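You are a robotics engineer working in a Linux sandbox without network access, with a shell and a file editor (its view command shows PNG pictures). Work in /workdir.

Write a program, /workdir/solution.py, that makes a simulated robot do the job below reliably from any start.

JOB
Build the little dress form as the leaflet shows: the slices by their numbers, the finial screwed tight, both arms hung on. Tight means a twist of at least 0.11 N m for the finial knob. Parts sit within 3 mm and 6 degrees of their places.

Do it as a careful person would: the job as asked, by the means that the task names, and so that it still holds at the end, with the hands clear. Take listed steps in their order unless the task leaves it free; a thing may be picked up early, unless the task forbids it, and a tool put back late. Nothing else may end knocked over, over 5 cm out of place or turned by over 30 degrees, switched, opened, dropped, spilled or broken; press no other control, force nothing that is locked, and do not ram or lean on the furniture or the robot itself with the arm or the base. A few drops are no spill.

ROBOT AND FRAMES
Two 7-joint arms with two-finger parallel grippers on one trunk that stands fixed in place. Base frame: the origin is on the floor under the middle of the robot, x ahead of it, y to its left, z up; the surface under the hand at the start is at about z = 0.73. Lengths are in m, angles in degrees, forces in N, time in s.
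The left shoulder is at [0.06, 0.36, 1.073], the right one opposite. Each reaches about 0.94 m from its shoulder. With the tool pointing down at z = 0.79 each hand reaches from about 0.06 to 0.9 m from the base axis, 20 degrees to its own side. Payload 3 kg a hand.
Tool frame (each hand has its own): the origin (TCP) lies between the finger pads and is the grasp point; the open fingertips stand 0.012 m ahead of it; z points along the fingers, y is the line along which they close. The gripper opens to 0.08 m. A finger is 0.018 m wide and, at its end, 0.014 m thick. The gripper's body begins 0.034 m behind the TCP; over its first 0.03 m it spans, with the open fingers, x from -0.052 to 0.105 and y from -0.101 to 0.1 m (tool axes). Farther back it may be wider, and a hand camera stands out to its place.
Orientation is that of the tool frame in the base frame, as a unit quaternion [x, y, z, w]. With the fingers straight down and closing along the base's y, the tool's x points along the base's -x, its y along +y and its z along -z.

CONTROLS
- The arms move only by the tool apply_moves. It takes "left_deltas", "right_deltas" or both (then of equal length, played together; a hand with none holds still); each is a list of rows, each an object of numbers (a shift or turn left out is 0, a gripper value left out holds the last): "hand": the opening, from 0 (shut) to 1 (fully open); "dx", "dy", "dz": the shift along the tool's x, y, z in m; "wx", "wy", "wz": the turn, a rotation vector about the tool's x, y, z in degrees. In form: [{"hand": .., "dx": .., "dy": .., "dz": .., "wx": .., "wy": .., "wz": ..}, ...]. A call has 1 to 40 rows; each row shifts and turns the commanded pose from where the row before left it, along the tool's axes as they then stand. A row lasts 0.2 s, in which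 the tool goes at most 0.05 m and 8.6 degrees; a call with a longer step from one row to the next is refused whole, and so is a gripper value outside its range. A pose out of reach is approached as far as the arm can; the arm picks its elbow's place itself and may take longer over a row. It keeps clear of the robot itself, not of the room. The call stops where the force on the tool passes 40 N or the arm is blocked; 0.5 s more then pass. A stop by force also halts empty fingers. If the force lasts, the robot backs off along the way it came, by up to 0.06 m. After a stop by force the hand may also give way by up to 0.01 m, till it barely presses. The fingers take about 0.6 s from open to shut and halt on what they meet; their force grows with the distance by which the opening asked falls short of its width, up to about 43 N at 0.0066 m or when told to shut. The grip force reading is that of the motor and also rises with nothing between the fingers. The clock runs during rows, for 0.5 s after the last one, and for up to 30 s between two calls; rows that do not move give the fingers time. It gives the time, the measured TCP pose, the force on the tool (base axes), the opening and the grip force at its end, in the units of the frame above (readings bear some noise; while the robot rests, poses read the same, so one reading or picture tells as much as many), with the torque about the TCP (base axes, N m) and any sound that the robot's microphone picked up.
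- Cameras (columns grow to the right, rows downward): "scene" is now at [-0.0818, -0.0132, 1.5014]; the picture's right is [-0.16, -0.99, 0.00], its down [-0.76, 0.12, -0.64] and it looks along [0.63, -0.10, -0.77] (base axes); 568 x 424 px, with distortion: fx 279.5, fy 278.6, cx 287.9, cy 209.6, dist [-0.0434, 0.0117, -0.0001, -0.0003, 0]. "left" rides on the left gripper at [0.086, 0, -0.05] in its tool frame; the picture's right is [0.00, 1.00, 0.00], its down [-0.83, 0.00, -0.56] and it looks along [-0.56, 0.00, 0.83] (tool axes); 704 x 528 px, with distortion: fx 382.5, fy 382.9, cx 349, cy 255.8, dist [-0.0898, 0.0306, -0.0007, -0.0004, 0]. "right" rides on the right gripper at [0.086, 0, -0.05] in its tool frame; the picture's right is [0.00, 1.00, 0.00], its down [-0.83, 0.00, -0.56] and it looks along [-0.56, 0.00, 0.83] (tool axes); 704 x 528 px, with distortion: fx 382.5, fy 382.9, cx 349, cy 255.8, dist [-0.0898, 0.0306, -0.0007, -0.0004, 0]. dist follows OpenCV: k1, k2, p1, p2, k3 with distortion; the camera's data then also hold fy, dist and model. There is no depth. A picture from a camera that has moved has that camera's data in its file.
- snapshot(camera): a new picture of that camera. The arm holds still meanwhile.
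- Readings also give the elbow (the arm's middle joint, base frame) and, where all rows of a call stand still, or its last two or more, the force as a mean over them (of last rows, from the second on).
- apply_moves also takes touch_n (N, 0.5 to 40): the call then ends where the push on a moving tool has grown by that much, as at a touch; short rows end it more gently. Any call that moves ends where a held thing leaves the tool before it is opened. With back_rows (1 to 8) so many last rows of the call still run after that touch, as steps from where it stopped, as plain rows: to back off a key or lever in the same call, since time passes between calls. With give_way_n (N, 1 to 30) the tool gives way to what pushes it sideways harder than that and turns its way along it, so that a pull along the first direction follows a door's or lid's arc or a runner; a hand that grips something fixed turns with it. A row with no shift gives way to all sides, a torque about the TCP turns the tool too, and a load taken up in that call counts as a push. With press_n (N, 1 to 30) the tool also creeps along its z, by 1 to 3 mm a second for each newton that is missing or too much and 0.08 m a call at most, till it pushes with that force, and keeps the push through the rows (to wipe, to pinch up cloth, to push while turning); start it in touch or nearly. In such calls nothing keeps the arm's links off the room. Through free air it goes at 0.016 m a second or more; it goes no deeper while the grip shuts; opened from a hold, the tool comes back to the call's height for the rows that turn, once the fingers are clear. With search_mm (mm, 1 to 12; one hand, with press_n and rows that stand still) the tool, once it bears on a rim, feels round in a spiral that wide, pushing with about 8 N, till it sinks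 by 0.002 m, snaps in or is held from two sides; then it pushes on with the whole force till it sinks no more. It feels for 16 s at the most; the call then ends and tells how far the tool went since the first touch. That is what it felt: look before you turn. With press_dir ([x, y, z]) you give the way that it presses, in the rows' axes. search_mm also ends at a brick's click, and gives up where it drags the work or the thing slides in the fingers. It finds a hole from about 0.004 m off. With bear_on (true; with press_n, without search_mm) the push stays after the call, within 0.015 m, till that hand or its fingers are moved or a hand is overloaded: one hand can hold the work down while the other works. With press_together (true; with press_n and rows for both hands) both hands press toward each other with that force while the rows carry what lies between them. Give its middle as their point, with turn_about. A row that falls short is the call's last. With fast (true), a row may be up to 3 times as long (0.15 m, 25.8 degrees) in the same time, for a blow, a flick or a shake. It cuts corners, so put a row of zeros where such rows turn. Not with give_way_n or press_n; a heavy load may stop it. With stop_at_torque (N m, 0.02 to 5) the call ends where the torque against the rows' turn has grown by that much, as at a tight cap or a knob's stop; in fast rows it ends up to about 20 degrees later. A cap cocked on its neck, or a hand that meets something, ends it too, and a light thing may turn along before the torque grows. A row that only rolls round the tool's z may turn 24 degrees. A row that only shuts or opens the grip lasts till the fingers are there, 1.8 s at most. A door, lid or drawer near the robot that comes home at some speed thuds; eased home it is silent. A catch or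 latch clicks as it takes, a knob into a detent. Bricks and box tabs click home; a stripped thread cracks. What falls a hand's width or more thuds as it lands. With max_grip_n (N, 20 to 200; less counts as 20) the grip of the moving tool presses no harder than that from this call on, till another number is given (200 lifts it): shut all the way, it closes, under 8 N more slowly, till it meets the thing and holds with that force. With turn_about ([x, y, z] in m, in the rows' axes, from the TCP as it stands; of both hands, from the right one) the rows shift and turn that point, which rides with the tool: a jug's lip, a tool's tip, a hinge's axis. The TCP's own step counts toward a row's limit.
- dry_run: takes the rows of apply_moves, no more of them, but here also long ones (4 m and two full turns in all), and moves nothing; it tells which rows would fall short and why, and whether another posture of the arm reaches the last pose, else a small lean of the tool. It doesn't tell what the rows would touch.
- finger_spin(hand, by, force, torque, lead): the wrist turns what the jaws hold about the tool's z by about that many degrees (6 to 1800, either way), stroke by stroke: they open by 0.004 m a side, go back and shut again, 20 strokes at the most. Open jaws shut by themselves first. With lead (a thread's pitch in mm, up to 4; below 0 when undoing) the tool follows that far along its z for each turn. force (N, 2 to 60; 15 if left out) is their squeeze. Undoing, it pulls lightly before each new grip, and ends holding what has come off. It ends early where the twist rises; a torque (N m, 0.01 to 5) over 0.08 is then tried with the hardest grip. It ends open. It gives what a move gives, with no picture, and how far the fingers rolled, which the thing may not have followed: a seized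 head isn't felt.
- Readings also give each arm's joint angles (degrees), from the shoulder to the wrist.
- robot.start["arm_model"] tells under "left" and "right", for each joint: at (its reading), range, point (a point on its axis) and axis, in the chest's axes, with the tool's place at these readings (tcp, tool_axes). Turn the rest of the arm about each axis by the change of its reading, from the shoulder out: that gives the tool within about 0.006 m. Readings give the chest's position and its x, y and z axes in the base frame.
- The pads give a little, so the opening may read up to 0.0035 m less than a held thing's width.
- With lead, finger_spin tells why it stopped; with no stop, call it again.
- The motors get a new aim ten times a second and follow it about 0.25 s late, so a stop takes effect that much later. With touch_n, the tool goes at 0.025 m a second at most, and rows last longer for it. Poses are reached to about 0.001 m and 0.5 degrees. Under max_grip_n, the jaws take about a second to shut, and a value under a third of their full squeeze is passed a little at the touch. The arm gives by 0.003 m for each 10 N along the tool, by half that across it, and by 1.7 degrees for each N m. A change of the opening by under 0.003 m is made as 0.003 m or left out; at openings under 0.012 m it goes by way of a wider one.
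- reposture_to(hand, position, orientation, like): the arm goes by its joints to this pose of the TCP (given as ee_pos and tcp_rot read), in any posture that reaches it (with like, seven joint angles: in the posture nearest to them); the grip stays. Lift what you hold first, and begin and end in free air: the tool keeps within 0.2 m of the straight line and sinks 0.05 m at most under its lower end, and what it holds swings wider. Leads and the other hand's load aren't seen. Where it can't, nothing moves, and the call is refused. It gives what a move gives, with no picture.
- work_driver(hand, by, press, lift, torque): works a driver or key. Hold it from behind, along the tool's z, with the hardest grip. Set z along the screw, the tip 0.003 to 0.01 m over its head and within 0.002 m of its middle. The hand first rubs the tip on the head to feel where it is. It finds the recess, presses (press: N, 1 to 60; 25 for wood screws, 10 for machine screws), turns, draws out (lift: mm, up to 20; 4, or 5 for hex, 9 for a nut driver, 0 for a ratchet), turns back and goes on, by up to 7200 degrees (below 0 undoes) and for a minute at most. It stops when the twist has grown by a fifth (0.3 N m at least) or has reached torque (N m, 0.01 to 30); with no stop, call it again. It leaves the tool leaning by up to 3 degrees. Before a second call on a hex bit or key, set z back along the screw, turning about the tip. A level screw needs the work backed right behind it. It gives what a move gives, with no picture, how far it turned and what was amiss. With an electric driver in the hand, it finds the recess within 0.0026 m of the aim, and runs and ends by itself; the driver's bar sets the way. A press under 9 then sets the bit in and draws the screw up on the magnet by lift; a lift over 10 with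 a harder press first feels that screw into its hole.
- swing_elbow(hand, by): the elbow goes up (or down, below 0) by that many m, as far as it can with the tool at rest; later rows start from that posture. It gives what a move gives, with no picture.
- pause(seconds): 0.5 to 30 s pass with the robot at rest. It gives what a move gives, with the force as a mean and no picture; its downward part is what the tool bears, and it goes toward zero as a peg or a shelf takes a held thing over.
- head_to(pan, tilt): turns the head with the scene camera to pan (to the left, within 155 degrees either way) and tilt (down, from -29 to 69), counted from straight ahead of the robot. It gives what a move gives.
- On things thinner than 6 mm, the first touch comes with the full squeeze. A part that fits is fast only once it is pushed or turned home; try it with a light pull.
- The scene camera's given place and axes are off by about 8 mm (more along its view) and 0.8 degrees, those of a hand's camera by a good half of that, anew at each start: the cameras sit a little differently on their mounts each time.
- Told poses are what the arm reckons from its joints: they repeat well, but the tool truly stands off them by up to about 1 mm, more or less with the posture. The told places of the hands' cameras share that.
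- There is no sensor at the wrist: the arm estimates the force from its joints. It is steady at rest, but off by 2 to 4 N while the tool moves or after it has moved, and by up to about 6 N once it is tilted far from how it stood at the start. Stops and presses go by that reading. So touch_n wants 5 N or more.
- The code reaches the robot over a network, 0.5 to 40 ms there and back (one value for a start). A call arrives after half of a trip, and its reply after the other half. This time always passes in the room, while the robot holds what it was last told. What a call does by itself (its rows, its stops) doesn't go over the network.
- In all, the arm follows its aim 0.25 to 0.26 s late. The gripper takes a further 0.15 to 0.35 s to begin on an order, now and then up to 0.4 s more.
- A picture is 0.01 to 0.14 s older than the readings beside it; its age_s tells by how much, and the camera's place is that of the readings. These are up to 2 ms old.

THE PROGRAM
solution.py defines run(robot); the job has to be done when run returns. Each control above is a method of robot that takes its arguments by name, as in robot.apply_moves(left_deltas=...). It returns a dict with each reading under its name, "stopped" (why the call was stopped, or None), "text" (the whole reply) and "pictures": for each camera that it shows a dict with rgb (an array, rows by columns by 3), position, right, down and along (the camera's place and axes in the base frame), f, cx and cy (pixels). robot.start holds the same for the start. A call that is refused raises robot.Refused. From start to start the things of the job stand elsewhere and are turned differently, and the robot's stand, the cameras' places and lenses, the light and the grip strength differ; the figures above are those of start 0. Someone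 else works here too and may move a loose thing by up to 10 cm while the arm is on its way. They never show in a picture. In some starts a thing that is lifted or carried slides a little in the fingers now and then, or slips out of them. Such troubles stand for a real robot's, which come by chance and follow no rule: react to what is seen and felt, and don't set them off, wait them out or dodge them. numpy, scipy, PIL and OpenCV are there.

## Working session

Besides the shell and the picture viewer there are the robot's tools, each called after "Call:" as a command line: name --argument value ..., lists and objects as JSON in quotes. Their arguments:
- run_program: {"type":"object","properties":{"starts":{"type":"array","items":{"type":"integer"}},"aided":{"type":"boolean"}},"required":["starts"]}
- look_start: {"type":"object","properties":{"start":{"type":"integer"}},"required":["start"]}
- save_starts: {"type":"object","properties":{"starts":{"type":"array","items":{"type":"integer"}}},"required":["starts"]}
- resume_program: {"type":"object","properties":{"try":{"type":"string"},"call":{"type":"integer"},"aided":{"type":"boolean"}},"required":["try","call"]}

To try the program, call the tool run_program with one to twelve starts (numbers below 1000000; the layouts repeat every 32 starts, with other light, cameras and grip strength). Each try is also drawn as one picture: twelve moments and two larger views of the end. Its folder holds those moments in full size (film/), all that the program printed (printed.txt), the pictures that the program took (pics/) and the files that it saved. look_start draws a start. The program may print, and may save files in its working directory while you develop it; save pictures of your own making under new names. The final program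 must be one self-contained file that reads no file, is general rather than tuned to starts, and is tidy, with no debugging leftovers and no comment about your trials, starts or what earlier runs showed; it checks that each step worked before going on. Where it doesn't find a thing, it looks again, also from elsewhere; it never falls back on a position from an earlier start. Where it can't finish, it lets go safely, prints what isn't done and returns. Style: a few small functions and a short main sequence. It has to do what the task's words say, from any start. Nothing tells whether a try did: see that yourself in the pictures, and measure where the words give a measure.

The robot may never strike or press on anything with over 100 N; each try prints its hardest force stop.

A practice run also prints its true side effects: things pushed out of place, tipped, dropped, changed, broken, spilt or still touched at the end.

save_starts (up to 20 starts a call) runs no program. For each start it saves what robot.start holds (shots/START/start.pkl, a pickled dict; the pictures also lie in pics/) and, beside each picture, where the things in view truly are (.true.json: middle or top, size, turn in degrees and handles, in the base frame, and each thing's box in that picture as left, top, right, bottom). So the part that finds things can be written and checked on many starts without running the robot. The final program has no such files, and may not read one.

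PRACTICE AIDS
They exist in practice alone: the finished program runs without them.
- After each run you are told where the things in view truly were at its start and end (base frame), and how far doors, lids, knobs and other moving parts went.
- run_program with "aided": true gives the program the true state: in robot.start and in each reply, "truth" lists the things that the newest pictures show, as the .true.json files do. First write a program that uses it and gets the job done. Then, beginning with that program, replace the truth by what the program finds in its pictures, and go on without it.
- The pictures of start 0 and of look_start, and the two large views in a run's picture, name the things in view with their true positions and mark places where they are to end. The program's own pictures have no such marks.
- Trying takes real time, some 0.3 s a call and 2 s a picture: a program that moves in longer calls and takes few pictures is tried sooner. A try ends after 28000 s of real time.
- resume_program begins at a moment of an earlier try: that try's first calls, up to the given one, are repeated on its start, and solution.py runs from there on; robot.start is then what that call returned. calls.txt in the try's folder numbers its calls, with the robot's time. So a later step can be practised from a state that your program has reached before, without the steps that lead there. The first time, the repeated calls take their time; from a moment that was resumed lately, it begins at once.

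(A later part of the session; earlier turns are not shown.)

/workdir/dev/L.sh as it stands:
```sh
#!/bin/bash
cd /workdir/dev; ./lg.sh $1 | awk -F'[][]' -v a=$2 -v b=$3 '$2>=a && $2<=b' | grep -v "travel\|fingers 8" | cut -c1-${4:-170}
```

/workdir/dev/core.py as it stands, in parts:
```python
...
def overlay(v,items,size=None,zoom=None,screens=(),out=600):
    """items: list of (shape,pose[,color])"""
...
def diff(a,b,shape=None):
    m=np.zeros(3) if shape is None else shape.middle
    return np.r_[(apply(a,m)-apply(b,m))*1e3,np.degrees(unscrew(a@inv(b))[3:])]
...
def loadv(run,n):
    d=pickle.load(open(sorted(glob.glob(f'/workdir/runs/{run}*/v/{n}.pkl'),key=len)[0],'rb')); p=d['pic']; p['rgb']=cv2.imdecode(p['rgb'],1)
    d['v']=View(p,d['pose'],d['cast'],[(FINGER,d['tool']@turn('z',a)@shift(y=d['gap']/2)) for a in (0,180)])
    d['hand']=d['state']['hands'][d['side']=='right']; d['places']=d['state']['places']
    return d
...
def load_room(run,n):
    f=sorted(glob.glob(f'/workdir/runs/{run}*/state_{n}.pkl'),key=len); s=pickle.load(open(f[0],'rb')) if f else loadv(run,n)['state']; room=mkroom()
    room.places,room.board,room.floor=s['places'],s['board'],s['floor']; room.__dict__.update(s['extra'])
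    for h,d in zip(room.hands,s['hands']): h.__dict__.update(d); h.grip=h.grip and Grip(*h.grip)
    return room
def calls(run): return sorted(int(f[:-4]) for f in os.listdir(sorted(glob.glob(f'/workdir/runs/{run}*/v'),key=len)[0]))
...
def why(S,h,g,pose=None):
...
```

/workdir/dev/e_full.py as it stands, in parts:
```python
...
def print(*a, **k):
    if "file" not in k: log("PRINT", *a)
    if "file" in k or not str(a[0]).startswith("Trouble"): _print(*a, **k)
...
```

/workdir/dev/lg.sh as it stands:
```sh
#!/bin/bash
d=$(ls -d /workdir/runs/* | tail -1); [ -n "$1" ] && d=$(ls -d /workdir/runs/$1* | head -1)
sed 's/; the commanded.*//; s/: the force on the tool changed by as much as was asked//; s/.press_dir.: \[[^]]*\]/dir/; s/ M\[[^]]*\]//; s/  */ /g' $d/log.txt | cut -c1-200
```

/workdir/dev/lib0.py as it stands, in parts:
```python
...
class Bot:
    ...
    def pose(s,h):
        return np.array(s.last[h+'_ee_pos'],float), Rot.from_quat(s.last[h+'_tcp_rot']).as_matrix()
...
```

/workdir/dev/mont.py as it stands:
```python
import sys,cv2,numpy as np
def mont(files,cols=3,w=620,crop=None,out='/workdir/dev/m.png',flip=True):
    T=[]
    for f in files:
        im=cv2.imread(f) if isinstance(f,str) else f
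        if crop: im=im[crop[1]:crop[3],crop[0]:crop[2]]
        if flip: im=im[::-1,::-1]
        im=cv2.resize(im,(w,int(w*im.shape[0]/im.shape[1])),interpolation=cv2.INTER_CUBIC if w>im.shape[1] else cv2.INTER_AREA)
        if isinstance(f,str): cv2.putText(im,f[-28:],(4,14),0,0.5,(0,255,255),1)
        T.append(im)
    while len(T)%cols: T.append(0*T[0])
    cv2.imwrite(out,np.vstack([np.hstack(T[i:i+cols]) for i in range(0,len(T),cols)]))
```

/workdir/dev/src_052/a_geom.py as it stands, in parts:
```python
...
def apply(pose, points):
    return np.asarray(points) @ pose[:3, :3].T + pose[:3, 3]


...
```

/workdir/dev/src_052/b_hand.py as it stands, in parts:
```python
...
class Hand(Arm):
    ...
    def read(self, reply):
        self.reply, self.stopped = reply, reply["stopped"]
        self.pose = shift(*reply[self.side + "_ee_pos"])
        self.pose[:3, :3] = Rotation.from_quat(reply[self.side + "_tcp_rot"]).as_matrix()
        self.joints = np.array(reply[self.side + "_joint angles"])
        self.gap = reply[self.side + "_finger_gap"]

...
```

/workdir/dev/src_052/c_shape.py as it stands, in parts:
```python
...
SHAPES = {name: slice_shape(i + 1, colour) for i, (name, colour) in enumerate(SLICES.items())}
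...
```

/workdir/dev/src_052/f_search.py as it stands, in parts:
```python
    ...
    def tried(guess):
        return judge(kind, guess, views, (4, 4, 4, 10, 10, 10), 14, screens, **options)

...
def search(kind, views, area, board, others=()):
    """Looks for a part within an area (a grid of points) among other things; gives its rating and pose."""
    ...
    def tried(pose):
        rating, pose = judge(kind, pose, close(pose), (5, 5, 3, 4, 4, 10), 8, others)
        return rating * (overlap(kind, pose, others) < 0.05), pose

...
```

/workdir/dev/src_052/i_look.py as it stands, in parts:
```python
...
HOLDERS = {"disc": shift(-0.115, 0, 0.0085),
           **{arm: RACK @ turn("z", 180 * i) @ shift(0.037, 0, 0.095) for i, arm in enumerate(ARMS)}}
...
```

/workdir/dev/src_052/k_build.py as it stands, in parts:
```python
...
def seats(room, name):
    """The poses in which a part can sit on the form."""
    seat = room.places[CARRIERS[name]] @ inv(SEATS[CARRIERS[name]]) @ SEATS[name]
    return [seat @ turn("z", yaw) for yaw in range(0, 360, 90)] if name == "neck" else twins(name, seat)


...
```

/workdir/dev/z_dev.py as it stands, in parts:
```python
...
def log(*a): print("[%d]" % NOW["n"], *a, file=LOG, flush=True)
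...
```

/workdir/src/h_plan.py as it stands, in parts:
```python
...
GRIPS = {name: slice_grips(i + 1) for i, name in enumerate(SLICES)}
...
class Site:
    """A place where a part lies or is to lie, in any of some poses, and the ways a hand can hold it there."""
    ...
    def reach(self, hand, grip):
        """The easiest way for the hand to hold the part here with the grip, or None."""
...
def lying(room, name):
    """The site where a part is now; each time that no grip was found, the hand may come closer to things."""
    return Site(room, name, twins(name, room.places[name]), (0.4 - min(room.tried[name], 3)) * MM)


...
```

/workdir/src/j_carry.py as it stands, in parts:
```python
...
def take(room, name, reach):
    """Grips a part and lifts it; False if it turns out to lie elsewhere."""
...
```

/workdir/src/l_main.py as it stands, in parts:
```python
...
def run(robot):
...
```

```bash
cd /workdir/dev; ./L.sh 055_start167 0 47 190 | grep -i "arm\|rack"; ./L.sh 055_start167 495 683 190 | grep -v "fingers" | head -70
```

```text
[41] judge first arm 0.82 [-0.17 -0.82 -0.07 -1.85 0.25 -0.26] T [-0.4 0.3 -1. ] yaw -0.4 tilt 1.9/2
[41] judge first arm 0.64 [ -3.19 -2.12 -0.64 -1.98 -0.81 -16.48] T [ 2.3 0.7 -1.5] yaw 13.4 tilt 2.1/2
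[41] judge first arm 0.35 [ 0.38 -0.25 -0.16 -1.62 0.58 3.7 ] T [ 9.9 6.8 -1. ] yaw 63.6 tilt 1.7/2
[41] judge first arm 0.43 [ 0.03 -1.22 0.37 -1.24 1.23 -1.63] T [11. 11.5 -0.5] yaw 88.3 tilt 1.7/2
[41] judge first arm 0.43 [ 0.19 -1.15 -0.4 -1.62 0.56 -1.4 ] T [ 9.6 17.3 -1.3] yaw 118.5 tilt 1.7/2
[41] judge first arm 0.39 [-0.42 -0.64 -0.53 -1.72 0.48 2.18] T [ 4.7 21.9 -1.4] yaw 152.1 tilt 1.8/2
[41] judge first arm 0.43 [-1.86 -1.01 -0.54 -1.69 0.37 8.83] T [-2.4 22.9 -1.4] yaw -171.3 tilt 1.7/2
[41] judge first arm 0.39 [ 0.09 -0.69 -0.71 -1.81 -0.05 -1.59] T [-6.2 21.6 -1.6] yaw -151.7 tilt 1.8/2
[41] judge first arm 0.20 [-0.22 -1.5 -0.16 -1.44 0.63 3.01] T [-10.6 16.6 -1. ] yaw -117.1 tilt 1.6/2
[41] judge first arm 0.46 [ 0.46 -1.73 1.03 -0.64 1.86 2.59] T [-11.3 10.7 0.1] yaw -87.5 tilt 2.0/2
[41] judge first arm 0.49 [-0.03 -0.61 0.76 -1.43 1.12 -1.61] T [-10.2 6.1 -0.1] yaw -61.7 tilt 1.8/2
[41] judge first arm 0.60 [ 0.84 -1.22 0.43 -1.7 0.81 4.62] T [-5.1 1.4 -0.5] yaw -25.5 tilt 1.9/2
[41] judge second arm 0.79 [ 0.09 1.29 0.07 1.69 -0.74 0.83] T [-0.5 -0.7 -0.8] yaw 0.7 tilt 1.8/2
[41] judge second arm 0.55 [0.63 0.87 0.13 1.85 0.14 2.09] T [-5.7 -2.8 -0.8] yaw 32.0 tilt 1.9/2
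[41] judge second arm 0.14 [ 0.62 1.52 0.14 1.61 -0.13 -0.98] T [-9.8 -6.4 -0.7] yaw 58.9 tilt 1.6/2
[41] judge second arm 0.18 [ 1.17 3.58 0.11 -0. 0.53 -7.17] T [-10.7 -10. -0.8] yaw 82.7 tilt 0.5/2
[41] judge second arm 0.31 [ 1.01 3.57 0.05 -1.55 0.63 -2.75] T [ -9.2 -15.7 -0.8] yaw 117.1 tilt 1.7/2
[41] judge second arm 0.40 [-0.85 2.01 -0.12 0.94 -1.44 -0.5 ] T [ -6.8 -21.4 -1. ] yaw 149.4 tilt 1.7/2
[41] judge second arm 0.39 [-0.22 1.65 0.02 1.26 -0.71 -0.07] T [ -0.5 -23.2 -0.9] yaw 179.8 tilt 1.4/2
[41] judge second arm 0.41 [ 0.35 1.73 0.07 1.31 -0.38 1.33] T [ 5.7 -21.5 -0.8] yaw -148.8 tilt 1.4/2
[41] judge second arm 0.41 [ 0. 1.34 0.05 1.45 -0.51 -1.11] T [ 9.5 -17.6 -0.8] yaw -121.2 tilt 1.5/2
[41] judge second arm 0.39 [ 0.03 1.5 0.02 1.07 -0.69 -0.7 ] T [ 11. -11.8 -0.9] yaw -90.8 tilt 1.3/2
[41] judge second arm 0.22 [-0.53 1.89 -0.11 0.83 -1.7 -0.04] T [ 8.8 -5.7 -1. ] yaw -60.1 tilt 1.9/2
[41] judge second arm 0.56 [-1.38 2.1 -0.25 1.12 -2.09 4.7 ] T [ 3.7 -1.4 -1.1] yaw -25.4 tilt 2.4/2
[495] move l {} err [ 0.37 -0.31 -0.35 0.09 0.01 -0.06] F[-0.9 1.3 1.8] gap 27.8/17
[497] judge shoulder 0.77 [ 0.16 0.31 -0.09 -0. 0. 2.07] T [0.8 1. 0.5] yaw -1.9 tilt 0.0/0
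[497] judge shoulder 0.71 [ 0. -0.11 -0.08 0.01 0. -1.29] T [0.7 0.5 0.5] yaw -0.3 tilt 0.0/0
[497] judge shoulder 0.70 [-0.17 -0.45 -0.07 0.02 0. -4.92] T [0.5 0.2 0.6] yaw 1.1 tilt 0.0/0
[497] SLACK (array([-0.2, -0.3, -0. ]), np.float64(2.9))
[498] move l {} err [ 0.28 -0.17 -0.35 -0. 0.09 -0.02] F[-2.6 0.4 0.8] gap 28.1/19
[500] judge shoulder 0.73 [ 0.01 0.26 0.1 -0.01 -0. 3.53] T [0.7 1. 0.6] yaw -2.4 tilt 0.0/0
[500] judge shoulder 0.72 [-0.21 -0.29 0.09 -0. -0. 0.63] T [0.5 0.4 0.6] yaw -0.3 tilt 0.0/0
[500] judge shoulder 0.72 [-0.38 -0.68 0.1 0.01 -0. -2.86] T [ 0.3 -0.1 0.6] yaw 1.2 tilt 0.0/0
[500] SLACK (array([-0. , -0.3, -0. ]), np.float64(1.5))
[501] move l {} err [ 0.62 0.38 -0.25 -0.01 0.13 -0.25] F[-2.1 0.1 -0.2] gap 28.1/19
[503] judge shoulder 0.71 [-0.16 0.28 -0.01 -0.02 0.01 3.87] T [0.5 1. 0.6] yaw -2.1 tilt 0.0/0
[503] judge shoulder 0.77 [-0.25 -0.3 -0.02 -0.01 0. 0.9 ] T [0.4 0.4 0.6] yaw -0.1 tilt 0.0/0
[503] judge shoulder 0.70 [-0.39 -0.67 -0.01 0. 0. -2.6 ] T [ 0.3 -0.1 0.6] yaw 1.4 tilt 0.0/0
[503] SLACK None
[505] move l {} err [ 0.7 0.1 0.1 -0. 0. 0. ] F[-4.2 0.1 -0.6] gap 44.2/0
[505] TAKE first arm right w22 tilt -12 cost 0.67
[514] judge first arm 0.76 [ 0.34 -0.84 -0.2 -1.94 -0.16 0.09] T [-0.1 -0.5 -1.2] yaw -0.3 tilt 3.8/3
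[514] judge first arm 0.39 [-0.2 -1.48 0.33 -0.98 -0.26 -3.32] T [ 5.1 0.4 -0.7] yaw 26.3 tilt 2.8/3
[514] judge first arm 0.17 [ 0.69 -0.34 0.47 -1.23 0.11 2.73] T [10.1 5.8 -0.7] yaw 62.4 tilt 3.1/3
[514] judge first arm 0.11 [ 0.36 -1.83 0.75 -0.47 -0.23 -3.19] T [11.2 10. -0.6] yaw 86.4 tilt 2.3/3
[514] judge first arm 0.11 [ 0.08 0.44 -0.04 -2.19 0.23 3.65] T [ 9.4 18. -1.6] yaw 123.2 tilt 4.1/3
[514] judge first arm 0.12 [-0.31 -1.73 0.02 -0.15 -0.11 2.95] T [ 4.8 19.9 -1.6] yaw 152.6 tilt 2.0/3
[514] judge first arm 0.10 [ 0.39 -0.8 0.09 -1.33 -0.01 0.07] T [-0.3 22.3 -1.6] yaw 179.7 tilt 3.2/3
[514] judge first arm 0.11 [ 0.23 -1.15 0.25 -0.92 -0.03 1.17] T [-6.1 20.4 -1.4] yaw -149.2 tilt 2.8/3
[514] judge first arm 0.09 [ 0.56 -0.31 -0.01 -1.71 -0.23 -1.68] T [-9.9 17. -1.5] yaw -122.0 tilt 3.6/3
[514] judge first arm 0.09 [ 0.35 -1.7 0.68 -0.63 -0.09 3.11] T [-11.6 9.9 -0.6] yaw -87.3 tilt 2.5/3
[514] judge first arm 0.16 [ 0.08 -0.39 0.34 -1.19 -0.27 -3.2 ] T [-10.2 5.5 -0.8] yaw -63.6 tilt 3.0/3
[514] judge first arm 0.46 [ 1.07 -1.43 0.51 -0.93 0.11 3.71] T [-5. 0.4 -0.5] yaw -26.7 tilt 2.8/3
[514] PRINT PUSH first arm
[514] PRINT Trouble: no grip is found for the first arm
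[516] HUNT first arm
[523] judge first arm 0.81 [-0.06 0.27 0.4 0.35 -0.21 0.49] T [-0.1 -0.2 -0.8] yaw 0.2 tilt 3.4/3
[523] judge first arm 0.48 [-1.46 -0.37 0.01 0.14 -0.97 -6.95] T [ 4.2 0.7 -1.3] yaw 22.8 tilt 3.7/3
[523] judge first arm 0.17 [-0.19 -0.09 -0.2 0.49 -0.32 -1.06] T [ 9.6 5.2 -1.8] yaw 58.7 tilt 3.3/3
[523] judge first arm 0.21 [-0.12 -0.12 -0.29 0.43 -0.46 -1. ] T [11.1 10.9 -2.2] yaw 88.7 tilt 3.4/3
[523] judge first arm 0.28 [ 0.11 -0.2 0.08 0.38 -0.36 -1.83] T [ 9.7 16.5 -2.2] yaw 117.8 tilt 3.4/3
[523] judge first arm 0.18 [-0.17 0.22 0.47 0.4 -0.07 0.5 ] T [ 5.2 21. -2.1] yaw 150.2 tilt 3.4/3
[523] judge first arm 0.27 [-0.7 0.24 0.31 0.13 -0.1 2.72] T [-1. 22.5 -2.3] yaw -177.6 tilt 3.7/3
[523] judge first arm 0.14 [-0.77 -0.53 0.46 0.91 0.04 4.17] T [-6.8 20.1 -2.1] yaw -146.1 tilt 2.9/3
[523] judge first arm 0.11 [ 1.12 -0.05 -0.25 1.25 0.92 -2.25] T [-9. 16.4 -2.5] yaw -122.5 tilt 2.8/3
[523] judge first arm 0.18 [ 1.53 -0.95 -0. 1.3 1.8 1.34] T [-10.1 9.8 -1.9] yaw -88.9 tilt 3.1/3
[523] judge first arm 0.32 [ 1.12 -0.91 0.71 0.79 1.1 3.93] T [-8.9 4.2 -0.8] yaw -56.4 tilt 3.2/3
[523] judge first arm 0.51 [0.32 0. 0.87 0.32 0.06 1.92] T [-5.5 1. -0.4] yaw -28.4 tilt 3.5/3
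[531] judge shoulder 0.09 [-0.72 2.31 0.72 0.01 0. -1.2 ] T [-0.3 2.8 1.3] yaw -22.3 tilt 0.0/0
[531] judge shoulder 0.09 [ 0.33 1.55 0.58 0.01 -0.01 -1.47] T [0.8 2. 1.2] yaw -17.5 tilt 0.0/0
[531] judge shoulder 0.09 [ 0.14 0.87 -0.28 0.01 -0.01 -0.93] T [0.6 1.3 0.3] yaw -12.0 tilt 0.0/0
[531] judge shoulder 0.61 [ 0.22 -0.26 -0.28 -0.01 0.05 5.92] T [0.6 0.1 0.3] yaw -0.2 tilt 0.1/0
[531] judge shoulder 0.60 [ 0.19 -0.21 -0.25 0.01 0.06 1.05] T [0.6 0.1 0.4] yaw -0.0 tilt 0.1/0
[531] judge shoulder 0.60 [ 0.14 -0.17 -0.21 0.02 0.06 -3.83] T [0.6 0.1 0.4] yaw 0.1 tilt 0.1/0
[531] judge shoulder 0.55 [ 0.12 -0.14 -0.2 0.03 0.05 -8.71] T [0.5 0.1 0.4] yaw 0.2 tilt 0.1/0
[531] judge shoulder 0.11 [-1.34 0.47 0.12 0. 0. 0.77] T [-0.9 0.7 0.7] yaw 14.7 tilt 0.0/0
[531] judge shoulder 0.10 [-0.53 0.57 -0.55 -0.02 -0.01 -1.04] T [-0.1 0.8 0.1] yaw 17.9 tilt 0.0/0
[531] SLACK (array([ 0. , 0.5, -0. ]), np.float64(-1.8))
[533] move l {} err [ 0.14 -0.57 0.36 -0.15 -0.06 -0.01] F[-3.8 0.4 0. ] gap 45.0/0
[534] move l {'touch_n': 8} err [ 0.44 -0.27 0.16 -0.15 -0.06 -0.01] F[-4.4 2.3 -2. ] gap 45.0/0
[536] move l {} err [ 0.29 -0.11 -0.14 -0.21 -0.04 0.06] F[-5.5 -1.1 1.5] gap 28.1/20
[538] judge shoulder 0.63 [ 0.03 -0.03 0.1 -0.06 0.01 6.42] T [ 0.7 -0.3 0.4] yaw -0.6 tilt 0.1/0
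[538] judge shoulder 0.68 [-0.13 0. 0.1 -0.06 0.01 1.9 ] T [ 0.5 -0.3 0.4] yaw -0.1 tilt 0.1/0
[538] judge shoulder 0.66 [-0.25 0.04 0.11 -0.06 0.01 -2.74] T [ 0.4 -0.3 0.4] yaw 0.3 tilt 0.1/0
[538] SLACK (array([ 0.1, -0. , -0. ]), np.float64(-1.9))
[539] move l {} err [ 0.24 -0.15 -0.24 -0.21 -0.09 -0.02] F[-2.8 -0.2 1.1] gap 28.1/18
[541] judge shoulder 0.53 [ 0.68 -0.21 0.08 0.02 -0. 5.14] T [ 1.4 -0.5 0.5] yaw -1.8 tilt 0.0/0
[541] judge shoulder 0.61 [-0.2 0.04 0.04 -0.02 0. 1.91] T [ 0.5 -0.3 0.5] yaw -0.1 tilt 0.0/0
[541] judge shoulder 0.66 [-0.31 0.11 0.05 -0.02 0.01 -2.79] T [ 0.4 -0.3 0.5] yaw 0.2 tilt 0.0/0
[541] SLACK (array([ 0.3, -0.1, -0. ]), np.float64(-2.2))
[542] move l {} err [ 0.19 -0.22 0.16 -0.16 -0.01 0.22] F[-3.6 1.2 -1.1] gap 28.1/19
[544] judge shoulder 0.51 [ 1.17 0.04 0.27 0.07 -0.01 4.58] T [ 0.8 -0.3 -0.2] yaw -1.4 tilt 0.1/0
[544] judge shoulder 0.63 [0.21 0.4 0.22 0.03 0. 1.33] T [-0.1 0.1 -0.3] yaw 0.4 tilt 0.0/0
[544] judge shoulder 0.65 [ 0.05 0.5 0.22 0.02 0.01 -3.29] T [-0.3 0.1 -0.3] yaw 0.7 tilt 0.0/0
```

```bash
cd /workdir/dev; cat > t105.py <<'E'
import glob,re,numpy as np,collections,sys
name=sys.argv[1]
for f in sorted(glob.glob('/workdir/runs/04[4-9]*/log.txt')+glob.glob('/workdir/runs/05*/log.txt')):
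    T=open(f).read(); L=T.split('\n'); run=f.split('/')[-2]
    if 'STEP' not in T: continue
    cur=None; srch=''
    for i,l in enumerate(L):
        m=re.search(r'TAKE (.*?) (left|right) w(\d+) tilt (-?\d+)',l)
        if m: cur=m.group(1); take=m.groups()[1:]; srch=''; hold=''
        if cur!=name: continue
        m=re.search(r'(judge|refit) %s (\S+) .* T (\[.*?\]) yaw \S+ tilt (\S+)'%name,l)
        if m:
            if m.group(1)=='judge': J=m.groups()[1:]
            else: R=m.groups()[1:]
        m=re.search(r'judge neck (\S+) .* T (\[.*?\])',l)
        if m: N=m.group(2)
        if '   hold [' in l: hold=l[l.index('hold')+5:]; E=R if float(R[0])>float(J[0])+.05 else J
        if 'first touch' in l or 'search' in l and 'apply_moves' in l: srch=l[l.index('apply_moves')+12:][:150]
        if 'HEIGHT' in l:
            s=[x for x in L[i:i+400] if 'SEATED' in x][:1]
            print(run[:3],run[9:],take[0][0],take[2],'T',re.sub(' +',' ',E[1]),E[2],'N',re.sub(' +',' ',N),'H',l.split()[-1].strip(']'),s and s[0].split()[-1][0],srch); srch=''
E
python3 t105.py finial
```

```text
044 26 r 35 T [ 0.3 -0.5 -0.5] 0.0/2 N [ 0.1 -1.1 0.6] H -0.4 T 
044 27 l 35 T [-0.2 0.7 -0.4] 0.2/0 N [0.1 0.1 0. ] H 0.2 T 
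044 28 r 37 T [-1.6 -0.7 -0.7] 0.1/0 N [-0.7 -0.8 0.7] H -1.2 T 
044 29 l 25 T [-1.1 0.7 -0.9] 0.2/1 N [ 0.3 -0.5 0.2] H -0.4 T 
044 30 r 37 T [ 1.8 2.2 -1.4] 0.1/38 N [-0.1 0.5 0. ] H  F 
044 30 r 29 T [-1.7 -1.1 -0.5] 0.2/0 N [0.3 0.3 0.1] H -0.4 T the right tool went since the first touch: [-0.0008, -0.0003, -0.0026]
044 31 l 49 T [-0.6 -0.6 0.6] 0.5/1 N [ 0.3 -0.7 0.8] H 0.4 T 
045 0 l 37 T [-0.1 0.5 -1.1] 0.1/1 N [ 0. 0.9 -0.4] H -0.1 T 
045 20 l 40 T [-0.7 -0.2 0.1] 0.1/1 N [-0.4 -0. 0.3] H -0.4 T 
045 24 l 40 T [-0.6 0.4 0.3] 0.1/0 N [ 0.4 -0.5 -0. ] H 0.3 T 
045 26 r 37 T [-0.3 -1.2 0.4] 0.1/1 N [ 0.8 -1. 0.4] H 0.5 T 
045 28 r 40 T [-1. -0.1 -1.4] 0.4/0 N [-0.1 0.5 -0.1] H -2.3 T the right tool went since the first touch: [-0.0015, -0.0006, -0.0045]
045 5 l 40 T [-0.8 0.6 0. ] 0.4/1 N [-0.2 0.5 0.4] H  T 
046 37 l 40 T [-0.4 -0.5 -0.6] 0.2/0 N [ 0.1 -0.5 0.4] H -1.6 T the left tool went since the first touch: [-0.0014, -0.0007, -0.004]
046 38 l -0 T [ 0.4 0.3 -1.2] 0.4/2 N [0.2 0. 0.1] H 0.2 T 
046 39 l 40 T [-0.9 0.6 0.7] 0.2/1 N [ 0.4 -0.7 0.8] H 0.5 T 
046 45 r -10 T [0.6 0.1 0.2] 0.2/0 N [ 0.9 -0. 0.5] H 0.6 T 
046 60 r 40 T [-1. 0.1 0.1] 0.2/0 N [ 0.2 -0.3 0.3] H 0.1 T 
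048 43 l 40 T [-0.1 1.1 0.1] 0.1/0 N [-0.3 1.2 0.5] H  T 
049 33 l 40 T [-0.7 1.3 0.1] 0.3/0 N [-0.4 -0. 0.5] H 0.1 T 
049 34 r 40 T [-1.6 0.4 0.1] 0.3/1 N [-1.4 1.4 0.5] H -0.3 T 
049 35 r 40 T [-0.4 -0.7 -0.2] 0.1/0 N [-0.1 -0.8 0.5] H 0.1 T 
049 47 l 50 T [-0.2 1.8 -0.8] 0.2/1 N [ 0.8 0.8 -0.1] H 0.4 T 
049 49 l 40 T [-0.9 1.3 0.1] 0.1/0 N [0.2 0. 0.4] H 0.2 T 
049 50 l 40 T [-0.8 0.1 0.7] 0.3/0 N [-1. -1. 0.9] H 0.2 T 
051 47 l 40 T [-0.3 2.5 -0.8] 0.3/1 N [ 0.8 1.5 -0.2] H 0.1 T 
052 112 r 0 T [ 0.2 0.9 -1.4] 0.2/4 N [-0.4 0.3 -0.2] H 0.1 T 
052 113 l 40 T [-1. -0. 0.4] 0.4/0 N [-0.5 -0.3 0.8] H -0.1 T 
052 114 l 40 T [-1.2 0.7 -0.8] 0.1/0 N [-0.8 1. -0.5] H -0.3 T 
052 115 r 0 T [-0.8 -0.2 1. ] 0.1/1 N [0.4 0.8 1.2] H 0.6 T 
052 116 l 40 T [-1. 0.2 0.8] 0.1/0 N [-0.6 0.4 0.6] H 0.4 T 
052 117 r 40 T [ 0. -0.3 -0.4] 0.2/1 N [-0.6 0.2 0.3] H 0.1 T 
052 118 r 40 T [-1.1 -0.3 -0. ] 0.4/1 N [0. 0.6 0.1] H -1.6 T the right tool went since the first touch: [-0.0007, -0.0007, -0.0043]
052 119 r 50 T [-1.4 0.3 0. ] 0.7/1 N [-2.7 0.4 -0.7] H  T 
052 121 l 40 T [-0.1 1. -0.2] 0.2/0 N [-0.3 1. 0.2] H 0.3 T 
052 122 l -10 T [-0.8 0.5 0.8] 0.2/1 N [ 0.1 -0.6 0.6] H 0.5 T 
052 123 r 40 T [ 0.2 -0.8 0. ] 0.1/0 N [-0.4 -0.8 0.3] H 0.3 T 
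053 125 l 40 T [ 0.2 0.4 -0.3] 0.2/0 N [ 0.5 0.3 -0.1] H 0.3 T 
053 126 r 40 T [ 1.9 1.7 -1.1] 0.3/32 N [0.1 0.6 0.5] H -1.1 F 
053 126 r 37 T [-0.7 0.3 -0.1] 0.2/0 N [0.3 0.5 0.3] H  T 
053 127 l 50 T [-1.5 0.6 -0.7] 0.3/0 N [-1. 0.4 -0.8] H 0.5 T 
053 128 l 37 T [-0.1 0. 0.1] 0.3/1 N [-1. 0.9 0.3] H 0.5 T 
053 129 l 40 T [-0.6 1.1 -0.3] 0.3/0 N [-0.4 -0.3 -0.1] H 0.3 T 
053 130 r 50 T [-1. -0.4 0.2] 0.1/0 N [-0. -0.4 0.3] H -1.9 T the right tool went since the first touch: [-0.0002, -0.0021, -0.0046]
053 131 r 40 T [ 0.2 -0.1 0.1] 0.2/1 N [0.3 0.3 0.3] H 0.1 T 
053 132 l 40 T [-0.1 0.5 -0.2] 0.4/0 N [0.6 0.3 0.1] H -0.9 T the left tool went since the first touch: [-0.0004, 0.0014, -0.0031]
053 133 l 39 T [-1. 0.1 0.3] 0.3/1 N [-1.7 0.9 0.6] H -0.3 T 
053 144 r -0 T [-0.2 1.9 -1.6] 0.2/3 N [-0.1 2. -0.3] H -0.4 T 
053 152 l 40 T [-1. 0.9 0.3] 0.3/0 N [-0.2 0.4 0.3] H -1.6 T the left tool went since the first touch: [-0.0002, 0.0006, -0.0043]
055 160 l 27 T [-1. 0.1 0.9] 0.1/0 N [-1. 0.6 0.9] H 0.3 T 
055 161 l 50 T [-0.2 0.7 -0.8] 0.3/1 N [0.7 0.4 0.3] H 0.4 T 
055 162 r 50 T [-0.2 -0.5 0. ] 0.0/1 N [ 0.3 -0.6 0.3] H  T 
055 163 r 40 T [-1.1 -0.7 -0.1] 0.3/1 N [-0.6 -0.1 0.3] H -0.4 T 
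055 164 l 40 T [-0.7 1. 0.6] 0.2/0 N [0.4 0. 0.3] H 0.2 T 
055 165 l 40 T [-0.4 0.4 0.8] 0.4/1 N [ 0.1 -0.9 0.7] H 1.1 T 
055 166 l -0 T [-1.4 0.1 -1.9] 0.2/1 N [-0.4 -0.6 0.6] H 1.5 F 
055 167 l 40 T [ 0.1 -0. 0.3] 0.1/0 N [0.8 0.4 0.5] H 0.1 T 
055 168 r 40 T [-0.9 -0.6 -2.3] 0.2/0 N [-2.8 -0.6 -1.2] H -0.4 T 
055 169 l -3 T [-1.7 -0.5 -0.5] 0.2/0 N [0.1 0.5 0.6] H -1.4 T the left tool went since the first touch: [-0.0028, 0.0012, -0.0036]
055 170 l 40 T [-0.8 1.1 0. ] 0.1/0 N [-0.3 0.6 0.2] H 0.3 T 
055 171 l 40 T [ 0.2 0.3 -0.3] 0.1/0 N [ 0.1 0.1 -0.3] H 0.7 T 
```

```bash
cd /workdir/dev; cat > t106.py <<'E'
from core import *
room=load_room('055_start167',683); name='first arm'
print(room.tried[name], apply(inv(room.board),room.places['stand'][:3,3]), room.board[:3,3])
r0=load_room('055_start167',514); P0=r0.places[name]
r1=load_room('055_start167',516) if glob.glob('/workdir/runs/055_start167/v/516.pkl') else None
print(calls('055_start167')[-45:])
for tag,room in (('before',load_room('055_start167',514)),('after',load_room('055_start167',520))):
    for h in room.hands: h.joints=h.rest
    print(tag,diff(room.places[name],room.board@HOLDERS[name]))
    S=lying(room,name); G=Site(room,name,seats(room,name)); h=room.hands[1]
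    for g in GRIPS[name]:
        if g.exact:
            a,b=S.reach(h,g),G.reach(h,g)
            if a or b: print(round(g.cost,2),(g.pose[:3,2]).round(2),g.pose[:3,1].round(),bool(a),bool(b),'' if a else why(S,h,g),'' if b else why(G,h,g))
E
python3 t106.py; ./L.sh 055_start167 615 660 170 | grep -v "judge\|fingers"
```

```text
3 [-0.01 -0.09  0.  ] [0.57 0.02 0.74]
[440, 447, 450, 453, 459, 462, 467, 478, 484, 491, 494, 497, 500, 503, 514, 520, 523, 531, 538, 541, 544, 547, 557, 564, 567, 571, 574, 582, 590, 597, 600, 604, 607, 615, 623, 633, 636, 640, 643, 651, 660, 663, 667, 670, 678]
before [-0.06  0.4   0.36 -1.85  0.25 -0.26]
0.17 [ 0.17  0.   -0.98] [0. 1. 0.] True False  z[-0.02 -0.17 -0.98] floor 50.0 {'disc': array([30.7, 12.9, -1.5]), 'shoulder': array([45.8, 15.4,  7.5]), 'neck': array([23.6, 10.6, -1.2]), 'finial': array([ 4.7,  0.9, -1.5])} IK True arm 27
0.0 [ 0.  0. -1.] [0. 1. 0.] True False  z[-0. -0. -1.] floor 50.0 {'disc': array([48.2, 25.7,  3.2]), 'shoulder': array([45.6, 15.8,  7. ]), 'neck': array([38.6, 17.5,  4.3]), 'finial': array([19.3,  0.8, -1.5])} IK True arm 40
0.17 [-0.17  0.   -0.98] [0. 1. 0.] True False  z[ 0.02  0.17 -0.98] floor 50.0 {'shoulder': array([46. , 16.7,  5.8]), 'neck': array([50. , 27.5,  5. ]), 'finial': array([34. ,  8.3, -1.5])} IK True arm 53
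0.33 [-0.34  0.   -0.94] [0. 1. 0.] True False  z[ 0.03  0.34 -0.94] floor 50.0 {'shoulder': array([46.9, 18. ,  4.8]), 'finial': array([48.4, 18.8, -1.5])} IK True arm 66
0.5 [-0.5   0.   -0.87] [0. 1. 0.] True True  
0.67 [-0.64  0.   -0.77] [0. 1. 0.] False True z[ 0.   -0.67 -0.74] floor 50.0 {'first arm': array([30.8,  9.6,  7.3])} IK True arm -43 
0.83 [-0.77  0.   -0.64] [0. 1. 0.] False True z[ 0.01 -0.79 -0.62] floor 50.0 {'first arm': array([29.7,  9.4,  7.3])} IK True arm -70 
0.83 [-0.77  0.   -0.64] [-0. -1.  0.] False True z[ 0.01 -0.79 -0.62] floor 32.8 {'first arm': array([29.4,  9.5,  7.1])} IK True arm -66 
0.67 [-0.64  0.   -0.77] [-0. -1.  0.] False True z[ 0.   -0.67 -0.74] floor 49.6 {'first arm': array([30.5,  9.2,  7.1])} IK True arm -71 
0.5 [-0.5   0.   -0.87] [-0. -1.  0.] False True z[ 0.   -0.53 -0.85] floor 50.0 {'first arm': array([31.7,  9.3,  7.1])} IK True arm -64 
0.33 [-0.34  0.   -0.94] [-0. -1.  0.] False True z[-0.   -0.37 -0.93] floor 50.0 {'first arm': array([31.7,  9.8,  7.1])} IK True arm -30 
0.17 [-0.17  0.   -0.98] [-0. -1.  0.] True True  
0.0 [-0.  0. -1.] [-0. -1.  0.] True False  z[ 0.  0. -1.] floor 50.0 {'shoulder': array([45.3, 16. ,  7.3]), 'finial': array([43.3, 12.2, -1.5])} IK True arm 40
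0.17 [ 0.17 -0.   -0.98] [-0. -1.  0.] True False  z[-0.02 -0.17 -0.98] floor 50.0 {'disc': array([50. , 26.6,  8. ]), 'shoulder': array([45.5, 15.9,  7.9]), 'neck': array([48.2, 20.9, -1.4]), 'finial': array([30.8,  1.9, -1.5])} IK True arm 27
0.33 [ 0.34 -0.   -0.94] [-0. -1.  0.] True False  z[-0.03 -0.34 -0.94] floor 50.0 {'disc': array([41.9, 19.1, -1.5]), 'neck': array([35.7, 11.1, -1.5]), 'finial': array([18.5, -1.5, -1.5])} IK True arm 15
0.5 [ 0.5  -0.   -0.87] [-0. -1.  0.] True False  z[-0.04 -0.5  -0.87] floor 50.0 {'disc': array([29.6,  7. , -1.5]), 'shoulder': array([47.5, 17.1,  6.8]), 'neck': array([23.4,  2.4, -1.5]), 'finial': array([ 7.5, -1.5, -1.5])} IK True arm 5
0.67 [ 0.64 -0.   -0.77] [-0. -1.  0.] True False  z[-0.06 -0.64 -0.77] floor 50.0 {'disc': array([17.1, -1.5, -1.5]), 'shoulder': array([38. , 16.2, -1.5]), 'neck': array([12.8, -1.5, -1.5]), 'finial': array([-1.3, -1.5, -1.5])} IK True arm -3
after [ 0.19  0.86  0.58 -3.79  0.08 -0.18]
0.17 [ 0.17  0.   -0.98] [0. 1. 0.] True False  z[-0.02 -0.17 -0.98] floor 50.0 {'disc': array([30.7, 12.9, -1.5]), 'shoulder': array([45.8, 15.4,  7.5]), 'neck': array([23.6, 10.6, -1.2]), 'finial': array([ 4.7,  0.9, -1.5])} IK True arm 27
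0.0 [ 0.  0. -1.] [0. 1. 0.] True False  z[-0. -0. -1.] floor 50.0 {'disc': array([48.2, 25.7,  3.2]), 'shoulder': array([45.6, 15.8,  7. ]), 'neck': array([38.6, 17.5,  4.3]), 'finial': array([19.3,  0.8, -1.5])} IK True arm 40
0.17 [-0.17  0.   -0.98] [0. 1. 0.] True False  z[ 0.02  0.17 -0.98] floor 50.0 {'shoulder': array([46. , 16.7,  5.8]), 'neck': array([50. , 27.5,  5. ]), 'finial': array([34. ,  8.3, -1.5])} IK True arm 53
0.33 [-0.34  0.   -0.94] [0. 1. 0.] True False  z[ 0.03  0.34 -0.94] floor 50.0 {'shoulder': array([46.9, 18. ,  4.8]), 'finial': array([48.4, 18.8, -1.5])} IK True arm 66
0.5 [-0.5   0.   -0.87] [0. 1. 0.] False True z[ 0.   -0.56 -0.83] floor 50.0 {'first arm': array([31.1,  9.3,  7.3])} IK True arm -23 
0.67 [-0.64  0.   -0.77] [0. 1. 0.] False True z[ 0.01 -0.69 -0.72] floor 50.0 {'first arm': array([29.9,  9.4,  7.3])} IK True arm -50 
0.83 [-0.77  0.   -0.64] [0. 1. 0.] False True z[ 0.01 -0.81 -0.59] floor 50.0 {'first arm': array([28.9,  9.4,  7.3])} IK True arm -68 
0.83 [-0.77  0.   -0.64] [-0. -1.  0.] False True z[ 0.01 -0.81 -0.59] floor 29.2 {'first arm': array([28.7,  9.7,  7.1])} IK True arm -68 
0.67 [-0.64  0.   -0.77] [-0. -1.  0.] False True z[ 0.01 -0.69 -0.72] floor 45.7 {'first arm': array([29.7,  9.2,  7.1])} IK True arm -65 
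0.5 [-0.5   0.   -0.87] [-0. -1.  0.] False True z[ 0.   -0.56 -0.83] floor 50.0 {'first arm': array([31. ,  9.3,  7.1])} IK True arm -69 
0.33 [-0.34  0.   -0.94] [-0. -1.  0.] False True z[ 0.   -0.4  -0.92] floor 50.0 {'first arm': array([31.2,  9.8,  7.1])} IK True arm -37 
0.17 [-0.17  0.   -0.98] [-0. -1.  0.] False True z[ 0.   -0.24 -0.97] floor 50.0 {'first arm': array([30.3, 10.1,  7.1])} IK True arm -1 
0.0 [-0.  0. -1.] [-0. -1.  0.] True False  z[ 0.  0. -1.] floor 50.0 {'shoulder': array([45.3, 16. ,  7.3]), 'finial': array([43.3, 12.2, -1.5])} IK True arm 40
0.17 [ 0.17 -0.   -0.98] [-0. -1.  0.] True False  z[-0.02 -0.17 -0.98] floor 50.0 {'disc': array([50. , 26.6,  8. ]), 'shoulder': array([45.5, 15.9,  7.9]), 'neck': array([48.2, 20.9, -1.4]), 'finial': array([30.8,  1.9, -1.5])} IK True arm 27
0.33 [ 0.34 -0.   -0.94] [-0. -1.  0.] True False  z[-0.03 -0.34 -0.94] floor 50.0 {'disc': array([41.9, 19.1, -1.5]), 'neck': array([35.7, 11.1, -1.5]), 'finial': array([18.5, -1.5, -1.5])} IK True arm 15
0.5 [ 0.5  -0.   -0.87] [-0. -1.  0.] True False  z[-0.04 -0.5  -0.87] floor 50.0 {'disc': array([29.6,  7. , -1.5]), 'shoulder': array([47.5, 17.1,  6.8]), 'neck': array([23.4,  2.4, -1.5]), 'finial': array([ 7.5, -1.5, -1.5])} IK True arm 5
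0.67 [ 0.64 -0.   -0.77] [-0. -1.  0.] True False  z[-0.06 -0.64 -0.77] floor 50.0 {'disc': array([17.1, -1.5, -1.5]), 'shoulder': array([38. , 16.2, -1.5]), 'neck': array([12.8, -1.5, -1.5]), 'finial': array([-1.3, -1.5, -1.5])} IK True arm -3
[615] SLACK None
[615] TAKE first arm right w22 tilt -13 cost 0.95
[623] PRINT PUSH first arm
[626] reposture_to stopped (right hand): the force on the tool passed its limit at 40 N (the readings are from after the stop)
[626] ASSUME FAIL from [ 8.5 47. 0.2 57.2 -13.7 98.6 -18.6] want [ 9. 62. -0.5 57.2 -13.2 98.6 -18.9] got [ 8.6 61.2 0. 55.7 -13.5 99.8 -19. ] stopped stopped (right hand
[626] PRINT Trouble: the right arm did not get to its posture
[636] refit shoulder 0.24 s 1.000 [ 0. 0. -0. -0. 0.01 -0. ] T [ 0.1 -0.7 0. ] yaw 0.8 tilt 1.6/0
[636] refit shoulder 0.24 s 1.000 [ 0. 0. -0. -0.01 0.01 -0. ] T [ 0.1 -0.7 0. ] yaw 0.8 tilt 1.6/0
[636] search shoulder 0.24 T [ 0.1 -0.7 0. ] yaw 0.8 tilt 1.6/0
[636] HUNT first arm
[643] refit first arm 0.51 s 1.000 [ 5.52 4.29 0.43 -16.18 -22.54 0.42] T [ 16.4 -13.6 -0.5] yaw -5.2 tilt 30.7/4
[651] PRINT Trouble: the shoulder is not seen on the form
```

```bash
cd /workdir/dev; ./L.sh 053_start126 439 481 150 | awk '!/judge finial/ || $4>0.45' | grep -v fingers | head -50; cat pv.py; sed -n '/^def lookalikes/,$p' ../src/f_search.py
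```

```text
[439] refit disc 0.58 s 1.000 [ 0.9 0.08 -0.59 0.47 0.35 0.05] T [ 0. -1. -0.8] yaw 45.1 tilt 0.6/0
[439] SEATED disc True
[439] MARK done real 1394
[439] STEP ['mounting the finial'] t 651
[439] TAKE finial right w22 tilt 40 cost 2.13
[447] judge finial 0.73 [ 0.21 -1.73 0.05 -0.35 1.23 -0.4 ] T [0.3 0.1 0.2] yaw -90.9 tilt 88.6/90
[447] judge finial 0.72 [ 0.06 0.01 0.1 -0.11 0.41 -0.18] T [0.3 0.1 0.1] yaw -92.2 tilt 89.6/90
[447] judge finial 0.49 [ 0.06 -0.83 -0.24 0.02 0.14 1.83] T [ 0.3 -0.8 -0.3] yaw -112.8 tilt 89.9/90
[447] judge finial 0.73 [-0.13 -0.05 -0.31 0.02 -0.08 0.29] T [ 0.1 0. -0.3] yaw -90.7 tilt 77.6/90
[447] judge finial 0.59 [-1.33 -0.39 -0.32 0. 0.03 -0.53] T [-0.5 -0.1 3.2] yaw -91.5 tilt 0.0/90
[449] move r {} err [-0.32 -0.23 -0.1 0.13 0.15 -0.06] F[-3.1 1.1 -1.1] gap 36.0/0
[450] move r {'touch_n': 8} err [-0.32 -0.23 0. 0.15 0.01 -0.05] F[0. 1.6 0.5] gap 36.0/0
[452] move r {} err [-0.42 -0.03 0.1 0.15 0.01 -0.05] F[-0.9 0. -0.5] gap 20.8/32
[454] refit finial 0.51 s 1.014 [-0.23 -0.56 -2.44 -9.51 17.74 4.88] T [-0.2 -0.3 -2.9] yaw -80.0 tilt 57.7/90
[454] hold [ 1.11 0.14 2.38 -1.54 -19.74 -6.3 ]
[459] judge finial 0.51 [ 0.06 -0.17 -0.09 0.06 0.01 -0.01] T [ 2.7 0.9 -1.3] yaw -165.6 tilt 0.2/32
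[459] refit finial 0.51 s 1.005 [ 0.45 -0.07 -0.13 0.86 -1.57 -0.71] T [ 3.1 1. -1.4] yaw -166.3 tilt 1.7/32
[459] hold [ 1.17 -0.05 2.45 -1.58 -19.76 -6.26]
[460] move r {} err [ 0.14 -0.12 0. 0.03 0.01 0.3 ] F[-0.9 -0.2 -1.7] gap 20.8/31
[462] judge finial 0.48 [ 0.05 -0.03 0.04 0.05 0.03 -0. ] T [ 2.3 1.8 -0.5] yaw -165.6 tilt 0.2/32
[462] refit finial 0.45 s 0.999 [ -2.63 -0.81 0.55 14.86 -13.52 -10.11] T [-0.4 1. 0. ] yaw -177.2 tilt 20.0/32
[462] hold [ 1.12 -0.09 2.43 -1.62 -19.75 -6.22]
[462] judge neck 0.50 [-0.05 0.72 0.1 0. -0. 0. ] T [0.1 0.6 0.5] yaw 89.1 tilt 0.0/0
[463] move r {} err [-0.15 -0.04 -0.25 0.14 0.05 0.29] F[-1.3 1.1 -1.4] gap 20.8/32
[465] judge finial 0.49 [ 0.04 0.01 0.01 0.03 0. -0. ] T [ 1.9 1.7 -1.1] yaw -165.6 tilt 0.3/32
[465] refit finial 0.52 s 1.038 [ 0.59 0.4 0.06 3.33 -1.88 9.27] T [ 2.5 2.1 -1. ] yaw -155.9 tilt 3.7/32
[465] hold [ 1.08 -0.1 2.44 -1.64 -19.76 -6.2 ]
[466] move r {} err [-0.11 0.07 -0.24 0.17 0.05 0.29] F[-1.5 1.3 -1.5] gap 20.8/32
[467] move r {'touch_n': 6} err [0.39 0.17 0.86 0.14 0.19 0.28] F[-2. 0. -0.1] gap 20.8/32
[467] HEIGHT [ 0.4 0.2 -1.1]
[468] apply_moves heard: thud
[469] move r {} err [-0.01 -0.23 0.56 0.16 0.1 -0.19] F[ 0.1 -0.6 -1.5] gap 36.0/0
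[474] refit finial 0.04 s 1.000 [ -6.94 -6.38 -4.53 -4.61 -15.92 -4.12] T [ 64.1 25.2 270.1] yaw -139.8 tilt 16.6/77
[478] refit finial 0.04 s 1.000 [ -0.69 2.04 -2.45 -2.92 -17.62 -0.7 ] T [ 70.4 33.7 272.2] yaw -136.2 tilt 17.9/77
[481] refit finial 0.04 s 1.000 [ -3.66 7.21 -7.56 -12.82 -18.71 18.57] T [ 67.4 38.8 267.1] yaw -116.8 tilt 22.6/77
[481] SEATED finial False
[481] PRINT Trouble: the finial did not go into its place
from core import *
ims=[]
for a in sys.argv[1:]:
    run,ns=a.split(':')
    for n in ns.split(','):
        d=loadv(run,int(n)); im=np.ascontiguousarray(d['v'].rgb[...,::-1]).astype(np.uint8); cv2.putText(im,n+' '+d['side'],(8,30),0,1,(255,255,255),2); ims.append(im)
mont(ims,min(3,len(ims)),600)
def lookalikes(kind, pose):
    """The pose and those that look much the same: an oval part front to back, an arm rolled about its limb."""
    if kind in ARMS:
        return [pose @ about(LIMB, turn("z", roll)) for roll in range(0, 360, 30)]
    return [pose @ about(SHAPES[kind].middle, turn("z", yaw)) for yaw in (0, 180)[:1 + (kind not in ROUND)]]


def climb(kind, pose, views, screens):
    """Tips and shifts a part, in ever smaller steps, till its colours match best."""
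    shape, shifts = SHAPES[kind], block(*[(0, -1, 1)] * 3)
    for degrees, axis in itertools.product((20, 14, 10, 7, 5), "xyz"):
        steps = shifts * np.radians(degrees) * shape.radius / 4
        poses = [pose @ about(shape.middle, turn(axis, sign * degrees)) for sign in (0, -1, 1)]
        match = np.array([colour_match(kind, tipped, views, steps, screens) for tipped in poses])
        best, step = np.unravel_index(match.argmax(), match.shape)
        pose = shift(*steps[step]) @ poses[best]
    return pose


def refit(kind, pose, views, screens=(), **options):
    """Fits a part that may have shifted and tipped a good deal; gives its rating and pose."""
    def tried(guess):
        return judge(kind, guess, views, (4, 4, 4, 10, 10, 10), 14, screens, **options)

    found = judge(kind, pose, views, (2, 2, 2, 4, 4, 4), 14, screens, **options)
    if found[0] < CERTAIN:
        found = best_of([found, tried(climb(kind, pose, views, screens))])
    lots = np.random.default_rng(0).normal(0, (0.004,) * 3 + (0.2,) * 3, (20, 6))
    for lot in np.r_[lots, lots / 3]:
        if found[0] < CERTAIN:
            guess = found[1] if found[0] > 0.2 else pose
            found = best_of([found, tried(guess @ about(SHAPES[kind].middle, screw(lot)))])
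    return found


def guesses_at(kind, rest, views, area, board, others):
    """For a part that lies in one way: at each likely spot, the poses that match the pictures' colours best."""
    shape, least = SHAPES[kind], 0.1
    for spot in colour_spots(kind, rest, views, area, board, others):
        close, yaws = nearest(views, spot + 0.02 * UP, 2), range(0, 360, 15 if kind in ARMS else 45)
        match, pose = best_of(sweep(kind, rest, spot, close, board, yaws, 2 * MM + shape.radius / 14))
        if match > least:
            turned = sweep(kind, rest, apply(pose, shape.middle), close, board, range(0, 360, 12), 1.5 * MM)
            matches = np.array([match for match, _ in turned])
            crests = (matches == maximum_filter1d(matches, 5, mode="wrap")) & (matches >= 0.7 * matches.max())
            least = max(least, 0.4 * matches.max())
            yield [turned[index][1] for index in np.argsort(-matches) if crests[index]][:3]


def search(kind, views, area, board, others=()):
    """Looks for a part within an area (a grid of points) among other things; gives its rating and pose."""
    def close(pose):
        return nearest(views, apply(pose, SHAPES[kind].middle))

    def tried(pose):
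        rating, pose = judge(kind, pose, close(pose), (5, 5, 3, 4, 4, 10), 8, others)
        return rating * (overlap(kind, pose, others) < 0.05), pose

    found, rough = [], []
    for poses in (poses for rest in KINDS[kind][1] for poses in guesses_at(kind, rest, views, area, board, others)):
        found += map(tried, poses)
        rough.append(poses[0])
        if best_of(found)[0] > CERTAIN + 0.15 * (kind not in SLICES):
            break
    for pose in rough:
        if best_of(found)[0] < CERTAIN:
            found.append(tried(climb(kind, pose, close(pose), others)))
    rating, pose = best_of(found)
    for _ in range(2):
        rating, pose = best_of(map(tried, lookalikes(kind, pose))) if rating else (0, None)
        if 0.1 < rating < CERTAIN:
            rating, pose = tried(refit(kind, pose, close(pose), others)[1])
    return rating, pose


def laid_down(kind, rating, pose, views, board, others):
    """For a part that looks much the same however it is tipped: a way of lying at rest, if one fits about as well."""
    shape, fits = SHAPES[kind], [(rating - 0.15, pose)]
    middle = apply(pose, shape.middle)
    for view, rest in itertools.product(views[:1], KINDS[kind][1]):
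        height = apply(settled(shape, shift(*middle) @ rest @ shift(*-shape.middle), board), shape.middle)[2]
        for yaw in range(0, 1 if rest is UPRIGHT else 360, 20):
            way = turn("z", heading(pose[:3, 2]) + yaw) @ rest @ shift(*-shape.middle)
            guess = shift(*view.onto(view.project(middle), height)[0]) @ way
            fits.append(judge(kind, guess, views, (3, 3, 1, 1, 1, 6), 8, others))
    return best_of(fits)[1]


def find_leaflet(view, board):
    """The leaflet stands behind the board, where it hides the table's wood; gives its rating and pose."""
    face = block((0,), np.arange(-0.245, 0.25, 0.014), np.arange(-0.021, 0.12, 0.014))
    outside = np.where((abs(face[:, 1]) > 0.21) | (face[:, 2] < 0), 1, -1)
    shifts, guesses = block(np.arange(-0.12, 0.15, 0.01), np.arange(-0.3, 0.3, 0.01), (0,)), []
    for yaw in range(-24, 25, 3):
        pose = board @ shift(0.33, 0, TABLE_Z - BOARD_Z) @ turn("z", yaw)
        points = apply(pose @ shift(-0.096, 0, 0.004) @ turn("y", 28), face) + shifts[:, None]
        match = np.sqrt(view.sample(view.project(points), view.likeness("wood"))) @ outside
        guesses.append((match.max(), shift(*shifts[match.argmax()]) @ pose))
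    return best_of(fit(SHAPES["leaflet"], pose, [view], (20, 20, 2, 0.5, 0.5, 4), 10)[::-1]
                   for _, pose in sorted(guesses, key=lambda guess: -guess[0])[:4])


def refit_leaflet(pose, views):
    """The leaflet's pose as closer views show it, if they do."""
    pose = shift(*pose[:2, 3], TABLE_Z) @ turn("z", heading(pose[:3, 0]))
    fits = [fit(SHAPES["leaflet"], pose @ shift(x), views, (15, 15, 0.3, 0.1, 0.1, 3), 20)[::-1]
            for x in (-0.025, 0, 0.025)]
    return best_of([(CERTAIN, pose), *fits])[1]


def grid_around(pose, depth, width):
    x, y = np.meshgrid(np.arange(-depth, depth, 4 * MM), np.arange(-width, width, 4 * MM))
    return apply(pose, np.dstack([x, y, np.zeros_like(x)]))
```

```bash
cd /workdir/dev; cat > t107.py <<'E'
from core import *
ims=[]
for run,ns in (('053_start126',(454,459,465)),('055_start166',(461,469,475)),('055_start160',None),('055_start161',None)):
    if ns is None:
        C=[n for n in calls(run) if n>400 and loadv(run,n)['hand']['load']=='finial']; ns=C[-4],C[-3],C[-1]
    for n in ns:
        d=loadv(run,n); P=d['tool']@d['hand']['hold']; ims.append(overlay(d['v'],[(SHAPES['finial'],P)],size=190,out=400))
mont(ims,3,400)
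E
python3 t107.py
```

```text
(no output)
```

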